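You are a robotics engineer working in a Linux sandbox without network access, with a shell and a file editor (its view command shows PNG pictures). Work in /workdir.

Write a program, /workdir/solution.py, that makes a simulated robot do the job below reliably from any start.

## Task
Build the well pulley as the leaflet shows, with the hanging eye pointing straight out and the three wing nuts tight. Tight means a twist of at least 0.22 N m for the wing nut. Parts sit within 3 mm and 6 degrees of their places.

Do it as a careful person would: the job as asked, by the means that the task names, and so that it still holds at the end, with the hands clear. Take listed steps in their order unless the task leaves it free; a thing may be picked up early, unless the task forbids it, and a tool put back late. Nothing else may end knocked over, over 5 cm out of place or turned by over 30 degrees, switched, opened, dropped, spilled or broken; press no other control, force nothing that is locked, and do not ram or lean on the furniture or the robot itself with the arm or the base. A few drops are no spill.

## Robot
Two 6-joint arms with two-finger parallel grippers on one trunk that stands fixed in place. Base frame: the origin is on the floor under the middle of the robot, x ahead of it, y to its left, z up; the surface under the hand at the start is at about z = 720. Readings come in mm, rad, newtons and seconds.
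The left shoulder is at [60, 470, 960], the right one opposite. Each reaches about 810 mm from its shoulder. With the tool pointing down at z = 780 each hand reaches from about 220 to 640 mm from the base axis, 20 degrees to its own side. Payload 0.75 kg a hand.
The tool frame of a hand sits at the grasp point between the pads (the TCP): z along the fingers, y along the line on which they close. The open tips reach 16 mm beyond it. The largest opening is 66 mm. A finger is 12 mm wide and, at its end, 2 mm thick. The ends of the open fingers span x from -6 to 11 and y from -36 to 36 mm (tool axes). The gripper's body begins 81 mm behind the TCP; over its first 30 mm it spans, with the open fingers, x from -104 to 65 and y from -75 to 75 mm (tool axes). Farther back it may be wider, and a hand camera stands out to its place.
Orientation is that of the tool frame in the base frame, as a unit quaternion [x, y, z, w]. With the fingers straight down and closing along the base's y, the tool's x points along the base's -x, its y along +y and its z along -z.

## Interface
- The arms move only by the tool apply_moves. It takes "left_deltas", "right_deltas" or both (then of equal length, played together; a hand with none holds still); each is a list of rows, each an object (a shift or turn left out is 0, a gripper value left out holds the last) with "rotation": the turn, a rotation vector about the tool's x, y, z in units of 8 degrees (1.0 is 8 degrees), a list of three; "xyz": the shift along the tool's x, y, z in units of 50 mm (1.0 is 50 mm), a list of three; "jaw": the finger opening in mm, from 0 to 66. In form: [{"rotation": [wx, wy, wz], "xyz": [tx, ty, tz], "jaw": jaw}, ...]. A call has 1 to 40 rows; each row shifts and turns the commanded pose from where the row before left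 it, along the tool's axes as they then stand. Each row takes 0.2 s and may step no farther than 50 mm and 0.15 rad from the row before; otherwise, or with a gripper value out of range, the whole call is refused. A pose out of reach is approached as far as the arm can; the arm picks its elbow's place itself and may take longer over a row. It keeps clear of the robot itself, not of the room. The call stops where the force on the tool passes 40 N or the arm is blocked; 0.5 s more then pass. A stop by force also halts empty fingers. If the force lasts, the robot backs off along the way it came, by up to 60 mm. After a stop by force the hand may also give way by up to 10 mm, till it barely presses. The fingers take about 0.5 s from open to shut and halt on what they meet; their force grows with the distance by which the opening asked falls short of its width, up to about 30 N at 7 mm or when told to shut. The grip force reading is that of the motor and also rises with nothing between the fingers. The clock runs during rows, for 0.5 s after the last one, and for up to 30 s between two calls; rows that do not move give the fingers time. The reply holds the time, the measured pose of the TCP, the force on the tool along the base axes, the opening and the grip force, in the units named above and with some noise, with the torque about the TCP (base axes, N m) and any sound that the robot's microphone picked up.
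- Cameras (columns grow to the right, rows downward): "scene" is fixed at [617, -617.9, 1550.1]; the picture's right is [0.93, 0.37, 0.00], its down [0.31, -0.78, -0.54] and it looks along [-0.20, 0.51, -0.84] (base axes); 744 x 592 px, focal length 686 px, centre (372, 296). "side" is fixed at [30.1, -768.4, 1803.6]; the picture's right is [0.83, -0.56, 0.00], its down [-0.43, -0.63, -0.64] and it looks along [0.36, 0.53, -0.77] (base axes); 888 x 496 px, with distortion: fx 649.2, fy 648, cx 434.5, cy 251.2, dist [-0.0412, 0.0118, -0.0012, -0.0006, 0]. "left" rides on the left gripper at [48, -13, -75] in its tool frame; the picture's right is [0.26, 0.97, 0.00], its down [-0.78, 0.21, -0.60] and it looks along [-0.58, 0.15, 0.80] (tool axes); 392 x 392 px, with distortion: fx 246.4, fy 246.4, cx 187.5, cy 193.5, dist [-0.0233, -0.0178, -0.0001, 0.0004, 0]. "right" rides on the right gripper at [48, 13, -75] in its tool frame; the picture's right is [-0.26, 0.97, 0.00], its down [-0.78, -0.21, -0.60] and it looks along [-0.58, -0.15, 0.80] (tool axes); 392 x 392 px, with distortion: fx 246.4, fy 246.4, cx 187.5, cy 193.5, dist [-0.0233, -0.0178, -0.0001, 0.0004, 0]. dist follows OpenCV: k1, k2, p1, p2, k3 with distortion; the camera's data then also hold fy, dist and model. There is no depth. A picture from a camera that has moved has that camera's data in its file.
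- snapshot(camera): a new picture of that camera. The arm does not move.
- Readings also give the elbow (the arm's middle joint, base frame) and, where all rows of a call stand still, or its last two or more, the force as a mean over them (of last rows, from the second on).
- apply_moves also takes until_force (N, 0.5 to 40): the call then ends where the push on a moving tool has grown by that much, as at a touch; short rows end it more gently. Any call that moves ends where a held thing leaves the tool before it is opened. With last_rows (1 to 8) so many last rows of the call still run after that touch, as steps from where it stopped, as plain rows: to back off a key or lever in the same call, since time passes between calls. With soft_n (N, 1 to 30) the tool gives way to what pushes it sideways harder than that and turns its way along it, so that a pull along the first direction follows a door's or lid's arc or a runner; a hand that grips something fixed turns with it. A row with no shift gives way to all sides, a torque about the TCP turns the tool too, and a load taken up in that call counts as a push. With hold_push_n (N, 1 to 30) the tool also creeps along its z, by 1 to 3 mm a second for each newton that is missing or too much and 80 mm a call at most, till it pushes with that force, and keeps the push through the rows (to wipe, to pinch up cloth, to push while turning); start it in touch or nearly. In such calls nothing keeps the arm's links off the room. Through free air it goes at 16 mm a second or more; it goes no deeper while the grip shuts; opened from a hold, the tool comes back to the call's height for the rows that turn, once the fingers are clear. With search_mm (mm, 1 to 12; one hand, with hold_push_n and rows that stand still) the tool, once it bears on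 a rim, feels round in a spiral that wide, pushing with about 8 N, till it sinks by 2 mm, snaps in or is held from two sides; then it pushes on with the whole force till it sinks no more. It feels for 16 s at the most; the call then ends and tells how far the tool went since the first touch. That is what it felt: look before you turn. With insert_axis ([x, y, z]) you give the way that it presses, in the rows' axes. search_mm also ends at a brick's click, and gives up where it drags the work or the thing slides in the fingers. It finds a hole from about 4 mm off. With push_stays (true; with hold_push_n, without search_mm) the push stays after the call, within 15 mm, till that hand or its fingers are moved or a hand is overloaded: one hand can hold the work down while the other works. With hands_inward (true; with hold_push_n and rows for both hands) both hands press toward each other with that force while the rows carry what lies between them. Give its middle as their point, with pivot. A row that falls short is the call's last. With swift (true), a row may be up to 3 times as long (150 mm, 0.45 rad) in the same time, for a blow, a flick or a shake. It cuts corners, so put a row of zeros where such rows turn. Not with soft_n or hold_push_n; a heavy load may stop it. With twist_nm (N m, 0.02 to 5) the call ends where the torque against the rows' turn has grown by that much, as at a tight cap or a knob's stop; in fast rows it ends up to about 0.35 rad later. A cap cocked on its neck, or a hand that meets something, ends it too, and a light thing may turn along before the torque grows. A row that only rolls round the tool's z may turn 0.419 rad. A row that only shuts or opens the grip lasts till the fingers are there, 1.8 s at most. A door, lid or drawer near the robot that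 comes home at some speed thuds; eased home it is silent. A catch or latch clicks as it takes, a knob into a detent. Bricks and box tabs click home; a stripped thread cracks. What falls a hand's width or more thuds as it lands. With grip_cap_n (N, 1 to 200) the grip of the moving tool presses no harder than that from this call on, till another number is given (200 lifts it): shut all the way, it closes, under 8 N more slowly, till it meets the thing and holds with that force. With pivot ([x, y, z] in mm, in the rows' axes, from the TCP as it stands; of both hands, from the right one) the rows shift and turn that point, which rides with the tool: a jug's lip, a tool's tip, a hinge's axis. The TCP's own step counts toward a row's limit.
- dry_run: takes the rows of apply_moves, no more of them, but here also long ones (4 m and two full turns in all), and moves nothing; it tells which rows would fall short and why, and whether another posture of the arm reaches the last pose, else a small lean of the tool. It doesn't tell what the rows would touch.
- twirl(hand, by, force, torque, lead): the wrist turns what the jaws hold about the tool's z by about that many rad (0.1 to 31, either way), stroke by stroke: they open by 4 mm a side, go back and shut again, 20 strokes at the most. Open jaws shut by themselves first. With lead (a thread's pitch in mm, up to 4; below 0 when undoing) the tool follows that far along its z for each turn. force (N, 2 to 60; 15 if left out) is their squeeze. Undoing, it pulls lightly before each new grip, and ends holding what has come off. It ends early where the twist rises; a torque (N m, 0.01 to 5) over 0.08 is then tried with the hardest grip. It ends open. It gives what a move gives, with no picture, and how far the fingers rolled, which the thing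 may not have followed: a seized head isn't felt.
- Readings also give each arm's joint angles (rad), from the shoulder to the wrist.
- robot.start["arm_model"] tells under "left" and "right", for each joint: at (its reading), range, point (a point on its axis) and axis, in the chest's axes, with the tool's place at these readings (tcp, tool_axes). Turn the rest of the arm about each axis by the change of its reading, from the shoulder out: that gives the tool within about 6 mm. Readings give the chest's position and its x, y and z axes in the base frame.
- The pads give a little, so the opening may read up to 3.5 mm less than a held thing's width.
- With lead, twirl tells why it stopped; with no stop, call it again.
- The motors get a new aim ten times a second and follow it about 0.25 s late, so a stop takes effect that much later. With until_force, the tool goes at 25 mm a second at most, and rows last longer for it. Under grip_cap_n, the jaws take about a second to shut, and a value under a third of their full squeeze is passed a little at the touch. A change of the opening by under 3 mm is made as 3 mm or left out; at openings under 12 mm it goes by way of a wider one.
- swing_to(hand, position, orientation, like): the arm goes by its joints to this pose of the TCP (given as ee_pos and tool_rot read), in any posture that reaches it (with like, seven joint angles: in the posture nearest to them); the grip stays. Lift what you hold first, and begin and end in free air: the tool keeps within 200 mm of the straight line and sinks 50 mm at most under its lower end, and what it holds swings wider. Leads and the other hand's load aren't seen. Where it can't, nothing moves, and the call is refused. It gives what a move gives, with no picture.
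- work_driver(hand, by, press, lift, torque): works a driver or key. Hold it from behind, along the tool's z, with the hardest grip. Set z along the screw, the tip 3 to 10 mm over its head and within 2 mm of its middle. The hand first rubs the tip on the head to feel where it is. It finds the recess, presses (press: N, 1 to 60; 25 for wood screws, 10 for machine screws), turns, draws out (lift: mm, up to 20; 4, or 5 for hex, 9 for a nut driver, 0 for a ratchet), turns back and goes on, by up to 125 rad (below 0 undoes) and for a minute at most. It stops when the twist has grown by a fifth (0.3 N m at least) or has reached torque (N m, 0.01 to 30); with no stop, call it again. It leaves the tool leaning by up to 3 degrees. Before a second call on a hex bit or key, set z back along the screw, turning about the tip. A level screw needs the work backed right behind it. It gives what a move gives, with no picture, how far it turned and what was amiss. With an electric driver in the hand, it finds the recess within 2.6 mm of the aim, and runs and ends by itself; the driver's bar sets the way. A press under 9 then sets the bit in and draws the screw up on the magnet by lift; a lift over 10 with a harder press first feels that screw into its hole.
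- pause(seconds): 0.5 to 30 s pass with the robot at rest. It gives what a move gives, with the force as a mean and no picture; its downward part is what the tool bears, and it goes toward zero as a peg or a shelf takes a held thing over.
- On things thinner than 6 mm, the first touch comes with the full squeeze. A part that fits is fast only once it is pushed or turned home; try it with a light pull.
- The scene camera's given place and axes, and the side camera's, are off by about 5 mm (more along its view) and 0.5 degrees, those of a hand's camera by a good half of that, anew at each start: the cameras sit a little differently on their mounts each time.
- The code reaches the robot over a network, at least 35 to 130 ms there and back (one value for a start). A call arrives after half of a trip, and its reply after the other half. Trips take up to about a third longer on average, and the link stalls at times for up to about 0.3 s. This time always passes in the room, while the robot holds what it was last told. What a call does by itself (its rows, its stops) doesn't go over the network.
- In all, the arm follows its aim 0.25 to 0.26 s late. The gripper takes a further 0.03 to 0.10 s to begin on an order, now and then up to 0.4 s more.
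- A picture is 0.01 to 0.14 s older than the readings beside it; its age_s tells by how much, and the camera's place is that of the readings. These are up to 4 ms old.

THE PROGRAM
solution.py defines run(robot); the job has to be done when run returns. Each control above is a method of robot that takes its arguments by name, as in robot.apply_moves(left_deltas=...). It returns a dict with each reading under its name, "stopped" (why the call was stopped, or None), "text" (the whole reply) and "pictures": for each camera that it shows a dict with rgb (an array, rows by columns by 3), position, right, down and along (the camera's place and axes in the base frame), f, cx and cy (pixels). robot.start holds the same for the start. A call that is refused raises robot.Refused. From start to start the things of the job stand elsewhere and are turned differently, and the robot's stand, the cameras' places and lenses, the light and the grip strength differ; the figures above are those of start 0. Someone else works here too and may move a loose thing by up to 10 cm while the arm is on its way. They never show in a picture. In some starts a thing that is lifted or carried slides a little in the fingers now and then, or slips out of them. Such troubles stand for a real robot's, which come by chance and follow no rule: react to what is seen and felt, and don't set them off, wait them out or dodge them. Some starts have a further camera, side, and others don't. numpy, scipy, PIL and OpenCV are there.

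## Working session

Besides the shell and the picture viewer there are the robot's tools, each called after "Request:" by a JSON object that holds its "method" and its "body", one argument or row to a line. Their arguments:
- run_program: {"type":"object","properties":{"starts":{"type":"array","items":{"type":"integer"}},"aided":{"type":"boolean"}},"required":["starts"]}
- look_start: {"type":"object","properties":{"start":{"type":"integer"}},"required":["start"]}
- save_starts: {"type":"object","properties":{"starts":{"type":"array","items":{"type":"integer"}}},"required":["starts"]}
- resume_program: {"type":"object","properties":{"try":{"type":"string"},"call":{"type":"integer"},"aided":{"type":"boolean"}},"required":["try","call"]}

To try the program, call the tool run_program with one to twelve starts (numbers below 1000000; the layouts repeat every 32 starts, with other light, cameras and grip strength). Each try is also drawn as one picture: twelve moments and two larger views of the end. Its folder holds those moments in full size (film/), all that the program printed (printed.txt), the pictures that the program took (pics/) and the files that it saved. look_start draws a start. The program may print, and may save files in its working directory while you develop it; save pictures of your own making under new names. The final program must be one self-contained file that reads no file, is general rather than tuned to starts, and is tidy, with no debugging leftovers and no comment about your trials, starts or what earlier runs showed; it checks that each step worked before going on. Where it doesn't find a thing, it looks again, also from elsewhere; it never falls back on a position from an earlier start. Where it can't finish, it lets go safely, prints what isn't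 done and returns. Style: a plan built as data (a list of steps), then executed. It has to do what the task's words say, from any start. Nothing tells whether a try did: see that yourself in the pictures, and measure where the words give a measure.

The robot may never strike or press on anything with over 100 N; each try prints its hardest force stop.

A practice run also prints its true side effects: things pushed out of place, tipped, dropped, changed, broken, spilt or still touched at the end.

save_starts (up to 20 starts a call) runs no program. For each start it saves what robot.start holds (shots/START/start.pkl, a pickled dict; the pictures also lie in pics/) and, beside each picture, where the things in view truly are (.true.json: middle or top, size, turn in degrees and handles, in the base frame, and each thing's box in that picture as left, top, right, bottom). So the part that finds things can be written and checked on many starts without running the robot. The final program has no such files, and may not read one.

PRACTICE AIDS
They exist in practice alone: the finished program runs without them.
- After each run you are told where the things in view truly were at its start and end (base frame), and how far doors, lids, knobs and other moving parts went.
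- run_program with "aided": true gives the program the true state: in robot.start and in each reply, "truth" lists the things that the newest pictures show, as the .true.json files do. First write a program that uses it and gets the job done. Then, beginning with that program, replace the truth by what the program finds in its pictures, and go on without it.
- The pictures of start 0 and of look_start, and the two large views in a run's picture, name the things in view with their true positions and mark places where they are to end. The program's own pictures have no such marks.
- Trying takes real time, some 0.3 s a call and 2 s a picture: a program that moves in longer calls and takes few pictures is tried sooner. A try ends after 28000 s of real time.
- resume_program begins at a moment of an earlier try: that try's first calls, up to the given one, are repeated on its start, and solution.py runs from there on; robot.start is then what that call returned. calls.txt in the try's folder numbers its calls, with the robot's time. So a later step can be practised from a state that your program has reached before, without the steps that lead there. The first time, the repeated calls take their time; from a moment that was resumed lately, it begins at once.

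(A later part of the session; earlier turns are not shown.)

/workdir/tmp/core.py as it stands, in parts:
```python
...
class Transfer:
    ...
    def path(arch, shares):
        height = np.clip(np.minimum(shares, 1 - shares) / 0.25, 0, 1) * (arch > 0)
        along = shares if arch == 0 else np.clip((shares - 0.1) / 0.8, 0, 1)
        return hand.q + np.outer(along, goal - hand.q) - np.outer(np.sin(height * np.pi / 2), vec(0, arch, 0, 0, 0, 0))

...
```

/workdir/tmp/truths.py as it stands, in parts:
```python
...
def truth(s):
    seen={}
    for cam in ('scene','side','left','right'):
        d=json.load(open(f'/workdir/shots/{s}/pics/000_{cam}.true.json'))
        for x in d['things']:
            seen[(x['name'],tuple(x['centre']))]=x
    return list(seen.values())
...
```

```bash
cd /workdir; cat src/p4_motion.py src/p5_planning.py
```

```text
# -------------------------------------------------------------------------------------------------------- motion

class Trouble(Exception):
    """A step went wrong; the message says what was seen or felt."""


class Hand(Arm):
    """An arm with its command. Friction leaves each joint short of its aim, so the aim is made to lead it."""

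    FRICTION = vec(0.14, 1.1, 0.45, 0.2, 0.2, 0.2) * DEG
    SCATTER = vec(0.03, 0.12, 0.08, 0.08, 0.06, 0.1) * DEG
    LEAST_STEP = vec(0.012, 0.05, 0.05, 0.04, 0.035, 0.1) * DEG

    def __init__(self, start, name):
        super().__init__(start, name)
        self.command = self.read(start)
        self.q = self.inverse(self.command)
        self.aim = self.q.copy()
        self.way = np.zeros(6)                              # the direction in which each joint was last sent
        self.drag = np.c_[np.zeros(6), self.FRICTION]       # for each joint: the lead's middle and its half width
        self.drag_cov = np.array([np.diag([(0.3 * DEG + 0.2 * f) ** 2, (0.2 * f) ** 2]) for f in self.FRICTION])
        self.width = start[f"{name}_grip_width"]
        self.force = vec(*start[f"{name}_ft_force"])
        self.torque = vec(*start[f"{name}_wrist_torque"])

    @property
    def tool(self):
        return self.true(self.q)

    def lead(self, q, way):
        return self.drag[:, 0] + self.drag[:, 1] * way + vec(0, -0.8 * DEG * self.load(q)[0], 0, 0, 0, 0)

    def learn(self, sent, travel):
        """Learns the leads from where the joints that were sent have come to rest in free air."""
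        misses = self.aim - self.q - self.lead(self.q, self.way)
        for j in np.flatnonzero(sent):
            cov, row = self.drag_cov[j], vec(1, self.way[j])
            cov[0, 0] += self.SCATTER[j] ** 2 * (0.7 + travel / 20)
            gain = cov @ row / (row @ cov @ row + self.SCATTER[j] ** 2)
            self.drag[j] += gain * np.clip(misses[j], -1.5 * DEG, 1.5 * DEG)
            cov -= np.outer(gain, row @ cov)
        self.drag[:, 1] = np.clip(self.drag[:, 1], 0.4 * self.FRICTION, 2 * self.FRICTION)

    def aims_for(self, path):
        """The aims that make the joints follow a path, and which joints it moves."""
        aims, aim, here, sent = [], self.aim, self.q.copy(), np.zeros(6, bool)
        for q in path:
            moves = np.abs(q - here) > self.LEAST_STEP
            self.way[moves] = np.sign(q - here)[moves]
            here[moves] = q[moves]
            aim = np.where(moves, np.clip(q + self.lead(q, self.way), self.LOW - 0.04, self.HIGH + 0.025), aim)
            aims.append(aim)
            sent |= moves
        return aims, sent

    def rows_for(self, aims):
        """The rows that take the command through these aims."""
        rows = []
        for aim in aims:
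            step = self.command.inv() @ self.forward(aim)
            roll_only = np.abs(aim - self.aim)[:5].max() < 1e-9
            count = int(max(norm(step.p) / 44, norm(rotvec(step.R)) / (0.41 if roll_only else 0.14))) + 1
            for between_aim in np.linspace(self.aim, aim, count + 1)[1:]:
                pose = self.forward(between_aim)
                step, self.command = self.command.inv() @ pose, pose
                rows.append({"xyz": (step.p / 50).round(6).tolist(),
                             "rotation": (rotvec(step.R) / (8 * DEG)).round(6).tolist()})
            self.aim = aim
        return rows

    def restart(self):
        """After a call that ended early, the command lies about where the tool is."""
        self.aim, self.way = self.q.copy(), np.zeros(6)
        self.command = self.forward(self.q)
        self.drag_cov[:, 0, 0] += (0.5 * self.FRICTION) ** 2

    def correction(self, goal, point, slack):
        """Joints that bring a point of the tool to its place at goal, sparing the stiff joints where they can.

        Slack is the error that matters little: sideways, in height and in angle.
        """
        tool, twists = self.true(self.q, twists=True)
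        jacobian = twists[:, :6].copy()
        jacobian[:3] -= skew(tool.R @ point) @ jacobian[3:]
        weights = 1 / np.repeat(slack, (2, 1, 3))
        error = np.r_[goal.out(point) - tool.out(point), rotvec(goal.R @ tool.R.T)] * weights
        jacobian *= weights[:, None]
        used = np.ones(6, bool)
        for _ in range(6):
            step = np.zeros(6)
            a = jacobian[:, used]
            step[used] = np.linalg.solve(a.T @ a + np.diag((6 * self.FRICTION[used] / DEG) ** 2), a.T @ error)
            least = self.LEAST_STEP * np.where(step * self.way < 0, vec(1.5, 3, 3, 1.5, 1.5, 2), 1.01)
            short = np.where(used, np.abs(step) / least, np.inf)
            if short.min() >= 1:
                break
            used[short.argmin()] = False
        return self.q + step * used


class Rig:
    """The robot with its two hands and what is known of the room."""

    def __init__(self, robot, kinds):
        self.robot = robot
        self.hands = {name: Hand(robot.start, name) for name in ("left", "right")}
        self.left, self.right = self.hands.values()
        self.tracker = Tracker(self.hands, kinds)
        self.reply = robot.start

    def joints(self):
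        return {name: hand.q for name, hand in self.hands.items()}

    def where(self, thing):
        return self.tracker.pose_of(thing, self.joints())

    def _note_joints(self, hand, q):
        before, after = hand.forward(hand.q), hand.forward(q)
        hand.q = q
        travel = norm(after.p - before.p) + 100 * norm(rotvec(after.R @ before.R.T))
        self.tracker.arm_moved(hand.name, travel)
        return travel

    def note(self, reply):
        self.reply = reply
        for name, hand in self.hands.items():
            hand.width = reply[f"{name}_grip_width"]
            hand.force, hand.torque = vec(*reply[f"{name}_ft_force"]), vec(*reply[f"{name}_wrist_torque"])
            hand.travel = self._note_joints(hand, hand.inverse(hand.read(reply)))

    def send(self, hand, rows, **options):
        for first in range(0, len(rows), 40):
            self.note(self.robot.apply_moves(**{f"{hand.name}_deltas": rows[first:first + 40]}, **options))
            if self.reply["stopped"]:
                hand.restart()
                raise Trouble(f"the {hand.name} hand stopped: {self.reply['stopped']}")

    def follow(self, hand, path, jaw=None, rest=1, free=True):
        """Takes the joints along a path, a row for each of its points. In free air the leads are learnt."""
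        aims, hand.sent = hand.aims_for(path)
        rows = hand.rows_for(aims) + [{} for _ in range(rest)]
        if jaw is not None:
            rows[0]["jaw"] = float(jaw)
        self.send(hand, rows)
        if free:
            hand.learn(hand.sent, hand.travel)

    def straight(self, hand, goal, pace=20.0, **options):
        """Takes the tool in a straight line to a true pose, at about pace mm a row."""
        start = hand.tool
        length = norm(goal.p - start.p) + 200 * norm(rotvec(goal.R @ start.R.T))
        self.follow(hand, [hand.solve(start.toward(goal, share)) for share in eased(length / pace)], **options)

    def settle(self, hand, goal, point=Z * 14, within=(0.4, 1.0), tries=8, free=True):
        """Corrects the tool till a point of it is within so many mm of its place, sideways and in height."""
        for attempt in range(tries + 1):
            miss = hand.tool.out(point) - goal.out(point)
            turned = norm(rotvec(goal.R @ hand.tool.R.T))
            if norm(miss[:2]) < within[0] and abs(miss[2]) < within[1] and turned < 2 * DEG:
                return True
            if attempt < tries:
                self.follow(hand, [hand.correction(goal, point, (within[0] / 2, within[1], 0.8 * DEG))], free=free)
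        return False

    def set_jaw(self, hand, width, **options):
        self.send(hand, [{"jaw": float(width)}, {}], **options)

    def view(self, hand):
        picture = self.robot.snapshot(camera=hand.name)["pictures"][hand.name]
        self._note_joints(hand, hand.inverse(camera_pose(picture) @ hand.mount.inv()))
        view = View(hand.name, picture, self.joints(), {name: each.width for name, each in self.hands.items()})
        self.tracker.mask_fingers(view)
        return view

    def look(self, hand, things=None):
        view = self.view(hand)
        self.tracker.update([view], things)
        return view


def eased(steps):
    """Shares of a way, from the first step to 1, with shorter steps at both ends."""
    if steps < 2.5:
        return np.linspace(0, 1, int(steps) + 2)[1:]
    t = np.linspace(0, 1, int(steps * 1.3) + 3)[1:]
    return 0.4 * t + 0.6 * t * t * (3 - 2 * t)


# ------------------------------------------------------------------------------------------------------ planning

PAD = vec(3, 0, 11)     # the point of the tool at which things are held
SPARE = 13.0            # how much wider than a thing the fingers are opened
SPINS = stack([flat(Z * 0, a) for a in np.arange(24) * 15 * DEG])


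class Room:
    """What a hand has to keep clear of: the table and some (shape, pose) pairs."""

    def __init__(self, pairs):
        self.pairs = pairs
        self.cloud = np.vstack([pose.out(shape.cloud) for shape, pose in pairs])

    def gap(self, shape, pose, far=30.0):
        """The least distance of a shape from the room, up to far."""
        points, centre = pose.out(shape.cloud), pose.out(shape.centre)
        gap = min(far, points[:, 2].min() - TABLE)
        for other, where in self.pairs:
            near = norm(points - where.out(other.centre), axis=1) < other.radius + gap
            if near.any():
                gap = min(gap, other.distance(where.into(points[near])).min())
        near = (((self.cloud - centre) ** 2).sum(1) < (shape.radius + gap) ** 2) & (self.cloud[:, 2] > points[:, 2].min() - gap)
        return min(gap, shape.distance(pose.into(self.cloud[near])).min()) if near.any() else gap

    def finger_gap(self, tool, *openings, far=8.0):
        return min(self.gap(shape, tool.shifted(tool.R[:, 1] * side * opening / 2), far)
                   for side, shape in FINGERS.items() for opening in openings)

    def crowding(self, tool, openings):
        """How little room the hand has at a pose: zero for plenty, infinite where it would touch."""
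        body = self.gap(BODY, tool, 20)
        if body < 3.5 or self.finger_gap(tool.shifted(Z * 1.5), *openings) < 1:
            return np.inf
        return (20 - body) / 16 + (6 - self.finger_gap(tool.shifted(Z * 5), *openings, far=6)) / 4


@dataclass
class Grip:
    """A way to hold a thing: the tool's pose in the thing's axes, and the width between the fingers."""
    tool: Pose
    width: float
    cost: float = 0.0

    @property
    def openings(self):
        return self.width, min(self.width + SPARE, 66)


def grips_at(height, width, reach, azimuths=(0,), cost=0.0):
    """Grips across a thing's axis, swung about the closing line by up to reach degrees from straight above."""
    swings = np.arange(-reach, reach + 1, 6) * DEG
    turns = [hand_axes((azimuth + 90) * DEG, swing_by) for azimuth in azimuths for swing_by in swings]
    return [Grip(Pose(Z * height - R @ PAD, R), width, cost) for R in turns]


def likes(kind):
    """The motions that leave a thing of this kind looking as it did."""
    flip = Pose(Z * SHAPES[kind].corners[:, 2].max(), rot(X * np.pi))
    spins = {"eye": SPINS[:1], "nut": SPINS[::12], "drilled strap": SPINS[::12], "studded strap": SPINS[:1]}.get(kind, SPINS)
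    if kind in ("nut", "studded strap"):
        return spins
    flipped = flip @ spins
    return Pose(np.vstack([spins.p, flipped.p]), np.vstack([spins.R, flipped.R]))


ROUND_ABOUT = range(0, 360, 30)
GRIPS = {
    "studded strap": grips_at(38, 8, 48, ROUND_ABOUT),
    "drilled strap": grips_at(2.5, 44, 48, (90,)),
    "washer": grips_at(2.5, 28, 48),
    "bush": grips_at(19.5, 16, 90),
    "sleeve": grips_at(27, 16, 90),
    "wheel": grips_at(23, 30, 42),
    "eye": grips_at(28.5, 21, 48, ROUND_ABOUT),
    "nut": grips_at(14, 39, 120) + grips_at(7, 15, 120, (90,), cost=1.5),
}


@dataclass
class Reach:
    """A pose of a thing that a hand can serve: which one of those offered, how far above it, and the cost."""
    cost: float
    index: int
    rise: float


def cheapest(costs, judge, limit=np.inf, patience=25):
    """The best of some candidates with these least costs; judge(index) gives the further cost and the rise."""
    best = None
    for index in np.argsort(costs)[:patience]:
        if not costs[index] < limit:
            break
        further, rise = judge(index)
        if costs[index] + further < limit:
            best = Reach(costs[index] + further, index, rise)
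            limit = best.cost - 0.05
    return best


def pose_costs(hand, tools):
    """The cost of each pose, as far as the arm alone tells it; the closing line should lie level."""
    lean = np.abs(tools.R[:, 2, 1])
    return (np.maximum(hand.strain(tools), hand.strain(tools.shifted(Z * 25)))
            + np.where(lean < 0.65, (lean / 0.3) ** 2, np.inf))


def plan_taking(hand, room, grip, poses, limit=np.inf):
    """At which of a thing's like poses a grip takes it best. Close over a surface, the fingers stay a little higher."""
    tools = poses @ grip.tool

    def judge(index):
        rise = np.clip(0.3 - room.finger_gap(tools[index], *grip.openings, far=1), 0, 3)
        return rise / 4 + room.crowding(tools[index].shifted(Z * rise), grip.openings), rise

    return cheapest(np.where(tools.axis[:, 2] < -0.4, pose_costs(hand, tools), np.inf), judge, limit)


@dataclass
class Goals:
    """Poses in which a thing may be left, with their costs, and how far above them it may be let go."""
    poses: Pose
    costs: np.ndarray
    fall: float = 0.0


def plan_leaving(hand, room, grip, goals, limit=np.inf):
    """In which of the goals a grip leaves a thing best, and how far above it the fingers have to open."""
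    tools = goals.poses @ grip.tool

    def judge(index):
        rises = np.r_[0:min(goals.fall, 5):1.5, 6:goals.fall:4, goals.fall]
        best = room.crowding(tools[index].shifted(Z * goals.fall), grip.openings) + goals.fall / 20, goals.fall
        for rise in rises[:-1]:
            if np.isfinite(best[0]) and rise / 20 < best[0]:
                best = min(best, (room.crowding(tools[index].shifted(Z * rise), grip.openings) + rise / 20, rise))
        return best

    return cheapest(pose_costs(hand, tools) + goals.costs, judge, limit, 25 if goals.fall else 80)


@dataclass
class Transfer:
    """How a hand can take a thing to one of some goals; its grip holds for the thing's pose as it is tracked."""
    cost: float
    hand: Hand
    like: Pose
    grip: Grip
    rise: float


def plan_transfer(hands, room, kind, pose, goals):
    """The best way to take a thing from a pose to a goal with one grip, or None."""
    alike = likes(kind)
    poses = pose @ alike
    options = [(pose_costs(hand, poses @ grip.tool).min(),
                (pose_costs(hand, goals.poses @ grip.tool) + goals.costs).min(), hand, grip)
               for hand in hands for grip in GRIPS[kind]]
    best, limit = None, 12.0
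    for least_take, least_leave, hand, grip in sorted(options, key=lambda o: o[0] + o[1] + o[3].cost):
        if least_take + least_leave + grip.cost >= limit:
            break
        take = plan_taking(hand, room, grip, poses, limit - grip.cost - least_leave)
        leave = take and plan_leaving(hand, room, grip, goals, limit - grip.cost - take.cost)
        if leave:
            best = Transfer(grip.cost + take.cost + leave.cost, hand, alike[take.index], grip, take.rise)
            limit = best.cost - 0.05
    return best


def plan_way(hand, room, goal, load=None):
    """A path of the joints to goal that arches over the room. The load is the held (shape, pose in the tool)."""
    def gap(q):
        tool = hand.true(q)
        gaps = [room.gap(BODY, tool), room.finger_gap(tool, hand.width, far=30)]
        return min(gaps + [room.gap(load[0], tool @ load[1])] if load else gaps)

    def path(arch, shares):
        height = np.clip(np.minimum(shares, 1 - shares) / 0.25, 0, 1) * (arch > 0)
        along = shares if arch == 0 else np.clip((shares - 0.1) / 0.8, 0, 1)
        return hand.q + np.outer(along, goal - hand.q) - np.outer(np.sin(height * np.pi / 2), vec(0, arch, 0, 0, 0, 0))

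    length = np.abs((goal - hand.q) * vec(550, 550, 450, 220, 220, 190)).max()
    ends, best = (gap(hand.q), gap(goal)), None
    for arch in (0, 0.07, 0.15, 0.25, 0.4, 0.6):
        steps = (length + 1100 * arch) / 26
        shares = np.linspace(0, 1, int(steps * 1.3) + 3)[1:-1]
        from_ends = np.outer(steps * 26 / 3, [1]) * np.c_[shares, 1 - shares]
        needed = np.minimum(22, (np.array(ends) - 2 + from_ends / 2).min(1))
        lack = max(need - gap(q) for need, q in zip(needed, path(arch, shares)))
        if best is None or lack < best[0] - 2:
            best = lack, path(arch, eased(steps))
        if lack <= 0:
            break
    if best[0] > 16:
        raise Trouble(f"the {hand.name} hand finds no free way")
    return best[1]
```

```bash
cd /workdir; cat src/p7_actions.py; cat dev/harness.py dev/mk.sh dev/rv.py dev/sub.py dev/build.py; cat exp/e9.py exp/e8.py
```

```text
# ------------------------------------------------------------------------------------------------------- handling

KINDS = ["mat", "parts board", "wheel board", "leaflet", "studded strap", "drilled strap", "wheel", "eye", "bush",
         "sleeve", "washer", "washer", "nut", "nut", "nut"]
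NUT_DROP = 4.0      # how far a nut slips on to a stud before its thread bears
HOPS = [level(2.4 * i) * radius for i, radius in enumerate((0, 0, 0.7, 0.7, 0.7, 1.3, 1.3, 1.3, 1.3, 2, 2, 2, 2))]


@dataclass(frozen=True)
class Seat:
    """Where a part belongs, in the studded strap's axes: along it, and over its foot."""
    kind: str
    along: float
    height: float


class Builder(Rig):
    """Takes the parts and puts them on the studs."""

    def __init__(self, robot):
        super().__init__(robot, KINDS)
        self.base = self.all("studded strap")[0]
        self.seated = {}

    def all(self, kind):
        return [thing for thing in self.tracker.things if thing.kind == kind]

    def assembly(self):
        return [self.base] + [thing for thing in self.tracker.known() if thing.holder is self.base]

    def room(self, *without):
        return Room([(thing.shape, self.where(thing)) for thing in self.tracker.known()
                     if thing not in without and not isinstance(thing.holder, Hand)])

    def held(self, hand):
        return next((thing for thing in self.tracker.known() if thing.holder is hand), None)

    # Moving about

    def go(self, hand, q, jaw=None):
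        thing = self.held(hand)
        self.follow(hand, plan_way(hand, self.room(), q, thing and (thing.shape, thing.pose)), jaw)

    def park(self, hand):
        home = vec(0.25 if hand is self.right else -0.25, -0.25, 2.0, 0, 1.35, 0)
        if np.abs(hand.q - home).max() > 0.15:
            self.go(hand, home)

    def travel(self, hand, tool, jaw=None):
        """Takes a hand to a pose, with the other one out of the way."""
        self.park(self.left if hand is self.right else self.right)
        q = hand.solve(tool)
        if not hand.reaches(q):
            raise Trouble(f"the {hand.name} hand cannot reach {tool.p.round()}")
        self.go(hand, q, jaw)

    def rise(self, hand, height):
        """Lifts a hand straight up, or as far as the arm allows."""
        while height > 5 and not hand.reaches(hand.solve(hand.tool.shifted(Z * height))):
            height -= 5
        self.straight(hand, hand.tool.shifted(Z * height), 6)

    def lower(self, hand, goal, point, step=2.0, slack=(0.25, 1.0, 0.8 * DEG)):
        """Lowers a point of the tool to its place at goal, till it is there or bears on something.

        Returns how far above its place the point has stayed.
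        """
        def height():
            return (hand.tool.out(point) - goal.out(point))[2]

        forces, push = [], 0.0
        for _ in range(80):
            before = height()
            if before < 0.6:
                break
            wanted = min(step, before) + push
            self.follow(hand, [hand.correction(goal.shifted(Z * (before - wanted)), point, slack)], free=False)
            moved = before - height()
            if moved > 0.4 * min(step, before):
                forces.append(hand.force[2])
                if not push:
                    hand.learn(hand.sent, moved)
                push = 0.5 * push if moved < step else 0.0
            elif push > 4.5 or (push > 1 and hand.force[2] > np.median(forces or [4]) + 4):
                break
            else:
                push += 1.6
        return height()

    # Taking and leaving

    def take(self, thing, plan):
        hand, grip = plan.hand, plan.grip
        self.tracker.put(thing, self.where(thing) @ plan.like, (1.5, 1.5, 1, 0.03, 0.03, 0.04))

        def tool():
            return thing.pose @ grip.tool

        def above(height):
            goal = tool().shifted(Z * plan.rise)
            return goal.shifted(unit(Z - goal.R[:, 1] * goal.R[2, 1]) * height)

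        top = thing.pose.out(thing.shape.corners)[:, 2].max() - tool().out(Z * 16)[2]
        self.travel(hand, above(max(top, 10) + 22), grip.openings[1])
        self.look(hand)
        self.straight(hand, above(top + 5), 8)
        self.look(hand)
        if thing.support < 0.35:
            raise Trouble(f"the {thing.kind} is not where it was seen")
        self.settle(hand, above(top + 4), PAD, (0.8, 2), 3)
        if self.lower(hand, above(0), PAD, 3.0) > 3:
            raise Trouble(f"the fingers met something on their way to the {thing.kind}")
        self.settle(hand, above(0), PAD, (0.9, 1.2), 3, free=False)
        self.look(hand)
        self.set_jaw(hand, 0)
        if abs(hand.width + 1 - grip.width) > 3.5:
            raise Trouble(f"the fingers shut to {hand.width} mm on the {thing.kind}")
        held = hand.tool.inv() @ thing.pose
        middle = held.out(grip.tool.out(PAD))
        held = held.turned(swing(held.R @ grip.tool.R[:, 1], Y), middle).shifted(-Y * middle[1])
        self.tracker.put(thing, held, (0.7, 0.4, 0.7, 0.015, 0.03, 0.015), hand)
        hand.gripped = hand.width
        self.rise(hand, 45)
        self.check_hold(hand, thing)

    def check_hold(self, hand, thing):
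        """Looks at a held thing, which may have slid in the fingers or out of them."""
        if hand.width < hand.gripped - 4:
            raise Trouble(f"the {thing.kind} has slipped out of the fingers")
        self.tracker.doubt(thing, (0.3, 0.05, 0.3, 0.003, 0.015, 0.003))
        self.tracker.doubt(self.base, (0.4, 0.4, 0, 0, 0, 0.003))
        self.look(hand)

    def held_grip(self, hand, thing):
        return Grip(thing.pose.inv(), hand.gripped)

    def let_go(self, hand, thing, holder=None):
        pose = self.where(thing)
        self.set_jaw(hand, min(hand.gripped + SPARE, 66))
        self.tracker.put(thing, self.where(holder).inv() @ pose if holder else pose, (1, 1, 1, 0.01, 0.01, 0.02), holder)

    def seat_goals(self, seat):
        spins = {"eye": SPINS[:1], "drilled strap": SPINS[::12]}.get(seat.kind, SPINS)
        height = STUD_TOP - NUT_DROP if seat.kind == "nut" else seat.height
        fall = {"washer": 8, "bush": 32, "sleeve": 34, "nut": 0}.get(seat.kind, 3)
        return Goals(self.base.pose @ flat((seat.along, 0, height)) @ spins, np.zeros(len(spins.p)), fall)

    def put_on(self, hand, thing, seat):
        """Lowers a held part over its stud, and lets it go at its seat or as near to it as the hand can come."""
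        leave = plan_leaving(hand, self.room(), self.held_grip(hand, thing), self.seat_goals(seat))
        if leave is None:
            raise Trouble(f"the hand cannot bring the {thing.kind} to its stud as it holds it")

        def tool(height):
            goal = self.seat_goals(seat).poses[leave.index]
            return Pose(np.r_[goal.p[:2], self.base.pose.p[2] + height], goal.R) @ thing.pose.inv()

        slack = (0.25, 1.0, (0.3 if seat.kind == "drilled strap" else 0.8) * DEG)
        bottom = self.seat_goals(seat).poses.p[0, 2] - self.base.pose.p[2] + leave.rise
        self.travel(hand, tool(STUD_TOP + 22))
        self.check_hold(hand, thing)
        self.straight(hand, tool(STUD_TOP + 8), 6)
        for aside in HOPS:
            self.check_hold(hand, thing)
            self.settle(hand, tool(STUD_TOP + 2.5).shifted(aside), thing.pose.p, (0.55, 1.2), 7)
            left = self.lower(hand, tool(STUD_TOP - 6).shifted(aside), thing.pose.p, 2.5, slack)
            self.note_("entry", left, hand, thing, seat)
            self.check_hold(hand, thing)
            self.note_("looked", left, hand, thing, seat)
            if self.where(thing).p[2] - self.base.pose.p[2] < STUD_TOP - 2.4:
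                break
            self.rise(hand, 6)
        else:
            raise Trouble(f"the {thing.kind} does not go on to its stud")
        if bottom < STUD_TOP - 8:
            left = self.lower(hand, tool(bottom), thing.pose.p, 3.5, slack)
            self.note_("bottom", left, hand, thing, seat)
        self.let_go(hand, thing, self.base)
        self.tracker.put(thing, flat((seat.along, 0, bottom - leave.rise), thing.pose.yaw),
                         (0.6, 0.6, 0.5, 0.01, 0.01, 0.04), self.base)
        self.rise(hand, STUD_TOP + 28 - bottom)
        self.tracker.doubt(self.base, (1.5, 1.5, 0, 0, 0, 0.015))
        self.look(hand)
        self.seated[seat] = thing

    def fit(self, seat, thing):
        plan = plan_transfer(self.hands.values(), self.room(thing), thing.kind, self.where(thing),
                             self.seat_goals(seat))
        if plan is None:
            raise Trouble(f"no grip takes the {thing.kind} to its stud")
        self.take(thing, plan)
        self.put_on(plan.hand, thing, seat)
# development harness: imported by the throw-away solution.py
import pickle,os,time,sys,io
import core
from core import *
np.set_printoptions(precision=1,suppress=True,linewidth=200)
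KIND={'rubber work mat':('mat',2),'small parts board':('parts board',12),'wheel board':('wheel board',9),'studded strap':('studded strap',28),'drilled strap':('drilled strap',2),'nylon washer':('washer',2),'brass bush':('bush',13),'spacer sleeve':('sleeve',18),'pulley wheel':('wheel',13),'hanging eye':('eye',0),'wing nut':('nut',10),'leaflet':('leaflet',0)}
class Spy:
    """counts calls and logs replies"""
    def __init__(s,robot,n=0):
        s.r=robot;s.start=robot.start;s.Refused=robot.Refused;s.n=n;s.log=[]
    def __getattr__(s,k):
        f=getattr(s.r,k)
        def g(**kw):
            r=f(**kw);s.n+=1
            s.log.append((s.n,k,kw,{a:b for a,b in r.items() if a!='pictures'}))
            if 'truth' in r: s.truth=r['truth']
            return r
        return g
class P(pickle.Pickler):
    def persistent_id(s,o):
        for k,v in SHAPES.items():
            if o is v: return k
        if isinstance(o,Spy): return '@robot'
class U(pickle.Unpickler):
    robot=None
    def persistent_load(s,k): return s.robot if k=='@robot' else SHAPES[k]
def save(rig,name,*extra):
    with open(f'cp_{name}.pkl','wb') as f: P(f).dump((rig.robot.n,rig,extra))
    print('checkpoint',name,'call',rig.robot.n)
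def load(path,robot=None):
    u=U(open(path,'rb'));u.robot=Spy(robot) if robot else None
    n,rig,extra=u.load()
    if robot: rig.robot.n=n
    return (rig,*extra)
def truth_things(robot):
    seen={}
    return [t for t in robot.start['truth'] if t['name'] in KIND]
def from_truth(robot,cls=None):
    robot=Spy(robot);T=truth_things(robot)
    rig=(cls or Rig)(robot,[KIND[t['name']][0] for t in T])
    for th,t in zip(rig.tracker.things,T):
        if t['tilt']>1: continue
        p=vec(*t['centre']);p[2]=t['foot_top_z'][0] if t['tilt']==0 else p[2]-KIND[t['name']][1]
        if th.kind=='leaflet': p=p-rot(Z*t['yaw']*DEG)@Y*96.5
        rig.tracker.put(th,flat(p,t['yaw']*DEG),(1,1,.1,.001,.001,.01) if t['tilt']==0 else (1,1,1,.02,.02,.02))
    return rig
def kind(rig,k): return [t for t in rig.tracker.things if t.kind==k]
def overlay(v,pairs,z=2,roi=None,mask=False):
    im=cv2.resize(v.rgb,None,fx=z,fy=z,interpolation=cv2.INTER_CUBIC)
    if mask: im[cv2.resize(v.free,im.shape[1::-1],interpolation=0)==0,2]=120
    for i,(sh,p) in enumerate(pairs):
        e=edges_in(v,sh,p,[x for j,x in enumerate(pairs) if j!=i])
        for x,y in np.rint((e.pixels+.5)*z-.5).astype(int): im[y:y+1,x:x+2]=(0,255,0)
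    if roi is not None:
        c,h=roi;u=np.clip(np.rint(v.pixels(np.array(c,float))*z).astype(int),h,np.array(im.shape[1::-1])-h);im=im[u[1]-h:u[1]+h,u[0]-h:u[0]+h]
    return im
def tile(ims,n,f='/workdir/tmp/a.png'):
    h=max(i.shape[0] for i in ims);w=max(i.shape[1] for i in ims)
    W=np.zeros((h*((len(ims)+n-1)//n),w*n,3),np.uint8)
    for i,im in enumerate(ims): W[i//n*h:i//n*h+im.shape[0],i%n*w:i%n*w+im.shape[1]]=im
    cv2.imwrite(f,W[...,::-1])
SHOTS=[]
def shot(rig,hand,things=None,fit=True):
    v=rig.look(hand,things) if fit else rig.view(hand)
    pairs=[(t.kind,rig.where(t)) for t in rig.tracker.known()]
    v._ridges=None;del v.colour
    SHOTS.append((v,pairs,hand.tool))
    return v
def dump(rig):
    pickle.dump((SHOTS,rig.robot.log),open('shots.pkl','wb'))
def tr(rig,name): return [(t['centre'],t['yaw'],t['tilt']) for t in rig.robot.truth if name in t['name']]
def joint_move(rig,hand,goal,**kw):
    q=hand.solve(goal);assert hand.reaches(q),q
    n=np.abs((q-hand.q)*vec(550,550,400,200,200,150)).max()/28
    rig.follow(hand,[hand.q+(q-hand.q)*s for s in eased(n)],**kw)
class Dev(Builder):
    def look(s,hand,things=None):
        v=Builder.look(s,hand,things)
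        import copy;w=copy.copy(v);w._ridges=None;w.colour=None
        SHOTS.append((w,[(t.kind,s.where(t)) for t in s.tracker.known()],hand.tool));return v
    def note_(s,tag,left,hand,thing,seat):
        p=s.base.pose.inv()@s.where(thing)
        print(f'  [{s.robot.n}] {tag} left {left:.1f} at',p.p-X*seat.along,'tilt %.1f'%(p.tilt/DEG),'F',hand.force[2],'sup %.2f'%thing.support)
    def take(s,thing,plan):
        t=s.where(thing)@plan.like@plan.grip.tool
        print(f'[{s.robot.n}] take {thing.kind} {plan.hand.name} cost {plan.cost:.2f} tilt {between(t.axis,-Z)/DEG:.0f} rise {plan.rise:.1f}')
        Builder.take(s,thing,plan);print('  width',plan.hand.width,'sup %.2f'%thing.support,'F',plan.hand.force[2])
def builder_from_truth(robot):
    robot=Spy(robot);rig=Dev(robot);used=set()
    for t in truth_things(robot):
        th=[x for x in rig.all(KIND[t['name']][0]) if id(x) not in used][0];used.add(id(th))
        if t['tilt']>6: continue
        p=vec(*t['centre']);p[2]=t['foot_top_z'][0] if t['tilt']==0 else p[2]-KIND[t['name']][1]
        R=rot(Z*t['yaw']*DEG)
        if th.kind=='leaflet': p=p-R@Y*96.5
        if th.kind=='eye': R=R@rot(Y*t['tilt']*DEG);p=p-R@vec(29,0,17.5)
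        rig.tracker.put(th,Pose(p,R),(1,1,.1,.001,.001,.01) if t['tilt']==0 else (1,1,1,.02,.02,.02))
    return rig
def truth_now(rig,*names):
    return [(t['name'].split()[-1],t['centre'],t['yaw'],t['tilt']) for t in rig.robot.truth if any(n in t['name'] for n in names)]
#!/bin/bash
# mk.sh experiment.py : builds a throw-away solution.py that imports the core from a build folder
cd /workdir
B=tmp/b$(date +%s); mkdir -p $B
cat src/p*.py > $B/core.py; cp dev/harness.py $B/
cp $B/core.py tmp/core.py
( echo "import sys; sys.path.insert(0,'/workdir/$B')"; echo "from harness import *"; cat $1 ) > solution.py
python3 -c "import ast;ast.parse(open('solution.py').read())" && python3 solution.py
import sys;sys.path[:0]=['/workdir/tmp','/workdir/dev']
from harness import *
import glob
def last(n=None):
    return sorted(glob.glob(f'/workdir/runs/{n or "*"}*'))[-1]
def shots(d): return pickle.load(open(d+'/shots.pkl','rb'))
def show(S,idx,z=2,n=3,half=None,pairs=True,pt=vec(2,0,20)):
    tile([overlay(S[i][0],[(SHAPES[k],p) for k,p in S[i][1]] if pairs else [],z,(S[i][2].out(pt),half) if half else None) for i in idx],n)
import glob
def sub(f,a,b,n=1):
    f=glob.glob(f'/workdir/src/{f}*')[0] if '/' not in f else f
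    s=open(f).read();assert s.count(a)>=1,(f,a);assert n==0 or s.count(a)==1,('many',f,a);open(f,'w').write(s.replace(a,b))
def cut(f,a,b,new):
    "replace from the start of a up to the start of b"
    f=glob.glob(f'/workdir/src/{f}*')[0] if '/' not in f else f
    s=open(f).read();i=s.index(a);j=s.index(b,i+1) if b else len(s);open(f,'w').write(s[:i]+new+s[j:])
import glob,sys
def source(upto='p9'):
    return ''.join(open(f).read() for f in sorted(glob.glob('/workdir/src/p*.py')) if f.split('/')[-1][:2]<=upto)
if __name__=='__main__':
    s=source(sys.argv[1] if len(sys.argv)>1 else 'p9')
    for f in sys.argv[2:]: s+='\n\n'+open(f).read()
    open('/workdir/solution.py','w').write(s)
def roll(rig,h,to,jaw=None,pace=.41,rest=1,**kw):
    aim=h.aim.copy();n=int(abs(to-aim[5])/pace)+1;rows=[]
    for a in np.linspace(aim[5],to,n+1)[1:]:
        aim=aim.copy();aim[5]=a;rows+=h.rows_for([aim])
    if jaw is not None: rows=[{'jaw':jaw}]+rows
    rig.send(h,rows+[{}]*rest,**kw)
def nutnow(rig,nut): return 'z %.1f yaw %.0f xy %s sup %.2f'%(nut.pose.p[2],nut.pose.yaw/DEG,nut.pose.p[:2],nut.support)+str([t[1:3] for t in truth_now(rig,'nut','studded','eye') if t[1][2]>760 or t[0]!='nut'])
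def run(robot):
    rig=builder_from_truth(robot);R=rig.right;L=rig.left;robot=rig.robot
    try:
        for h,s,ps in ((L,1,((400,200,880),(420,130,860),(420,50,860),(400,290,850),(400,100,860))),(R,-1,((400,-300,880),(440,-250,860),(420,-150,860),(400,-290,830),(380,-100,860)))):
            for p,(yaw,tilt) in zip(ps,((0,0),(-50,-10),(-40,0),(-90,0),(-140,0))):
                rig.travel(h,Pose(vec(*p),hand_axes(s*yaw*DEG,tilt*DEG)),50);rig.look(h)
        W=rig.all('washer');nut=[t for t in rig.all('nut') if t.pose][0]
        for i,(seat,th) in enumerate(((Seat('washer',0,4),W[0]),(Seat('bush',0,8),None),(Seat('wheel',0,8),None),(Seat('washer',0,35),W[1]),(Seat('sleeve',-75,4),None),(Seat('eye',75,4),None),(Seat('drilled strap',0,39),None),(Seat('nut',75,43),nut))):
            th=th or rig.all(seat.kind)[0];t0=time.time()
            rig.fit(seat,th);print('  done',th.pose.p,'sup %.2f'%th.support)
        print(nutnow(rig,nut));h=R
        def tool(height,turn):
            p=rig.where(nut);return Pose(p.p+Z*(height+16),hand_axes(p.yaw+turn))
        def best(turn,want): return min((abs(h.solve(tool(8,turn+k*np.pi))[5]-want),turn+k*np.pi) for k in (0,1))[1]
        k=best(0,-1.9)
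        rig.travel(h,tool(30,k),50);rig.look(h);rig.straight(h,tool(12,k),5);rig.look(h)
        rig.settle(h,tool(7,k),within=(.7,1));q0=h.aim[5];print('q5',q0,nutnow(rig,nut))
        for i in range(16):
            roll(rig,h,min(q0+np.pi+.75,2.9),23);a=(h.width,h.torque[2],(h.aim-h.q)[5]/DEG)
            roll(rig,h,q0,50)
            rig.tracker.doubt(nut,(.2,.2,.6,.01,.01,.25));rig.tracker.doubt(rig.base,(.5,.5,0,0,0,.01));rig.look(h);print(i,np.round(a,2).tolist(),nutnow(rig,nut))
            if nut.pose.p[2]<44.3: break
            if i%3==2: k=best(0,-1.9);rig.settle(h,tool(7,k),within=(.7,1));q0=h.aim[5]
        done=False
        for i in range(4):
            k=best(np.pi/2,-1.5);rig.straight(h,tool(5,k),10) if abs(wrap(heading(-h.tool.R[:,0])-rig.where(nut).yaw-k))<.2 else roll(rig,h,h.solve(tool(5,k))[5]);rig.look(h);rig.settle(h,tool(5,k),within=(.6,1));rig.set_jaw(h,0);print('pinch',h.width,h.torque[2]);q0=h.aim[5];T=[]
            while h.aim[5]<min(2.8,q0+np.pi):
                roll(rig,h,h.aim[5]+.15,rest=3);T.append((round(h.aim[5]-q0,2),h.torque[2].item(),round((h.aim-h.q)[5]/DEG,1)))
                if abs(h.torque[2])>.25: rig.view(h);T.append(truth_now(rig,'studded')[0][2])
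                if abs(h.torque[2])>.9 or sum(isinstance(t,float) for t in T)>6 or 'crack' in rig.reply['text']: done=True;break
            print(str(T).replace('np.float64','').replace(' ',''));turned=h.aim[5]-q0
            rig.set_jaw(h,50);nut.pose=nut.pose.turned(rot(-Z*turned));rig.tracker.doubt(nut,(.2,.2,.6,.01,.01,.25));rig.tracker.doubt(rig.base,(2,2,0,0,0,.1));rig.look(h);print(nutnow(rig,nut))
            if done: break
        print(rig.reply['text'][-300:])
        rig.rise(h,50)
    finally: dump(rig)
def nudge(rig,h,d):
    t=h.tool.p-h.shoulder;side=unit(cross(Z,t));a=d@side
    if abs(a)>.15:
        if np.sign(a)!=h.way[0]: d=d+side*np.sign(a)*norm(t[:2])*h.drag[0,1]*1.5
        h.way[0]=np.sign(a)
    step=h.command.R.T@d;h.command=h.command.shifted(d);h.aim=h.inverse(h.command)
    rig.send(h,[dict(xyz=(step/50).tolist()),{}])
def run(robot):
    rig,=load('/workdir/runs/012_start21/cp_surveyed.pkl',robot);R=rig.right;L=rig.left
    rng=np.random.default_rng(1);P=Z*20
    for i in range(16):
        while 1:
            g=Pose(vec(*rng.uniform((380,-200,830),(480,-30,850))),hand_axes(rng.uniform(-180,180)*DEG,rng.choice([0,10,30,50,-40])*DEG))
            if R.strain(g)<2.5 and rig.room().gap(BODY,g.shifted(-Z*15))>10: break
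        rig.travel(R,g.shifted(Z*22),30);rig.straight(R,g.shifted(Z*4),6)
        miss=lambda:g.out(P)-R.tool.out(P);tr=[]
        for k in range(7):
            m=miss();tr.append(norm(m[:2]))
            if i%2==0 and tr[-1]>2.5 and k==0: rig.follow(R,[R.correction(g.shifted(Z*2),P,(.2,1,.8*DEG))])
            elif i%2==0: nudge(rig,R,np.r_[m[:2]*.9,-.3])
            else: rig.follow(R,[R.correction(g,P,(.2,1,.8*DEG))])
        tr.append(norm(miss()[:2]));dn=[];z0=miss()[2]
        for k in range(4):
            m=miss()
            if i%2==0: nudge(rig,R,np.r_[m[:2]*.5,-2])
            else: rig.follow(R,[R.correction(g.shifted(-Z*(m[2]+2)),P,(.25,1,.8*DEG))])
            dn.append(norm(miss()[:2]))
        print('BA'[i%2],'tilt %.0f'%(between(g.axis,-Z)/DEG),np.array(tr),'z %.1f'%-z0,np.array(dn),'sank %.1f'%(miss()[2]-z0),'ang %.1f'%(norm(rotvec(g.R.T@R.tool.R))/DEG))
```

View /workdir/start0/pics/000_scene.png

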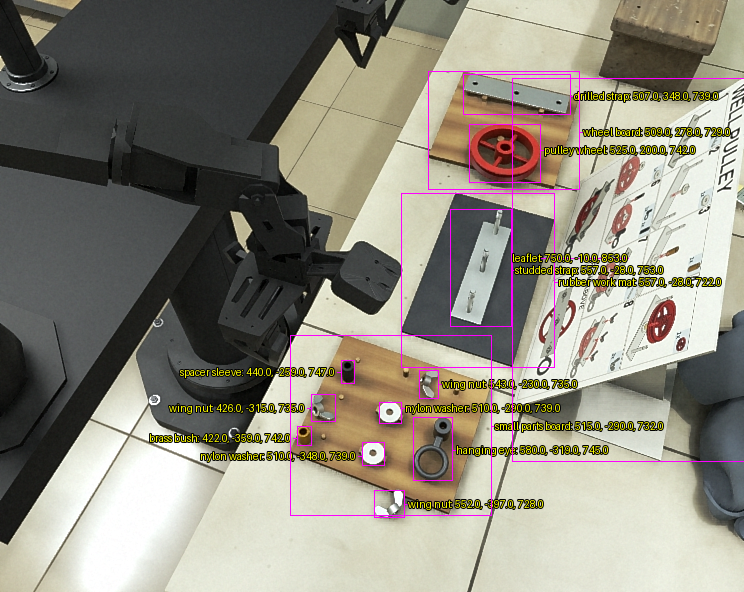

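```bash
cd /workdir; cat tmp/truths.py; python3 - <<'E'
import cv2,numpy as np,glob,sys
sys.path[:0]=['tmp']
from truths import truth
import collections
print(collections.Counter(t['name'] for s in range(32) for t in truth(s)))
ims=[cv2.resize(cv2.imread(glob.glob(f'shots/{s}/pics/*_right.png')[0]),(240,240),interpolation=cv2.INTER_AREA) for s in range(32)]
cv2.imwrite('tmp/a.png',np.vstack([np.hstack(ims[i*8:i*8+8]) for i in range(4)]))
ims=[cv2.resize(cv2.imread(glob.glob(f'shots/{s}/pics/*_scene.png')[0]),(320,240),interpolation=cv2.INTER_AREA) for s in range(24)]
cv2.imwrite('tmp/b.png',np.vstack([np.hstack(ims[i*6:i*6+6]) for i in range(4)]))
E
```

```text
import json,collections
def truth(s):
    seen={}
    for cam in ('scene','side','left','right'):
        d=json.load(open(f'/workdir/shots/{s}/pics/000_{cam}.true.json'))
        for x in d['things']:
            seen[(x['name'],tuple(x['centre']))]=x
    return list(seen.values())
if __name__=='__main__':
  for s in range(32):
    T=truth(s)
    def g(n): return [x for x in T if x['name']==n]
    f=lambda x:f"({x['centre'][0]:.0f},{x['centre'][1]:.0f},{x['centre'][2]:.0f} y{x['yaw']:.0f} t{x['tilt']})"
    print(s,'strap',f(g('studded strap')[0]),'board',f(g('small parts board')[0]),'leaf',*[(x['centre'][:2],x['yaw']) for x in g('leaflet')],'wheel',f(g('pulley wheel')[0]),'ds',f(g('drilled strap')[0]))
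    print('    bush',*map(f,g('brass bush')),'sleeve',*map(f,g('spacer sleeve')),'eye',*map(f,g('hanging eye')),'nuts',*map(f,g('wing nut')), 'W',*[x['centre'][2] for x in g('nylon washer')])
Counter({'wing nut': 96, 'nylon washer': 64, 'studded strap': 32, 'brass bush': 32, 'pulley wheel': 32, 'spacer sleeve': 32, 'hanging eye': 32, 'drilled strap': 32, 'small parts board': 32, 'rubber work mat': 32, 'wheel board': 31, 'leaflet': 28, 'blue t-shirt': 22})
```

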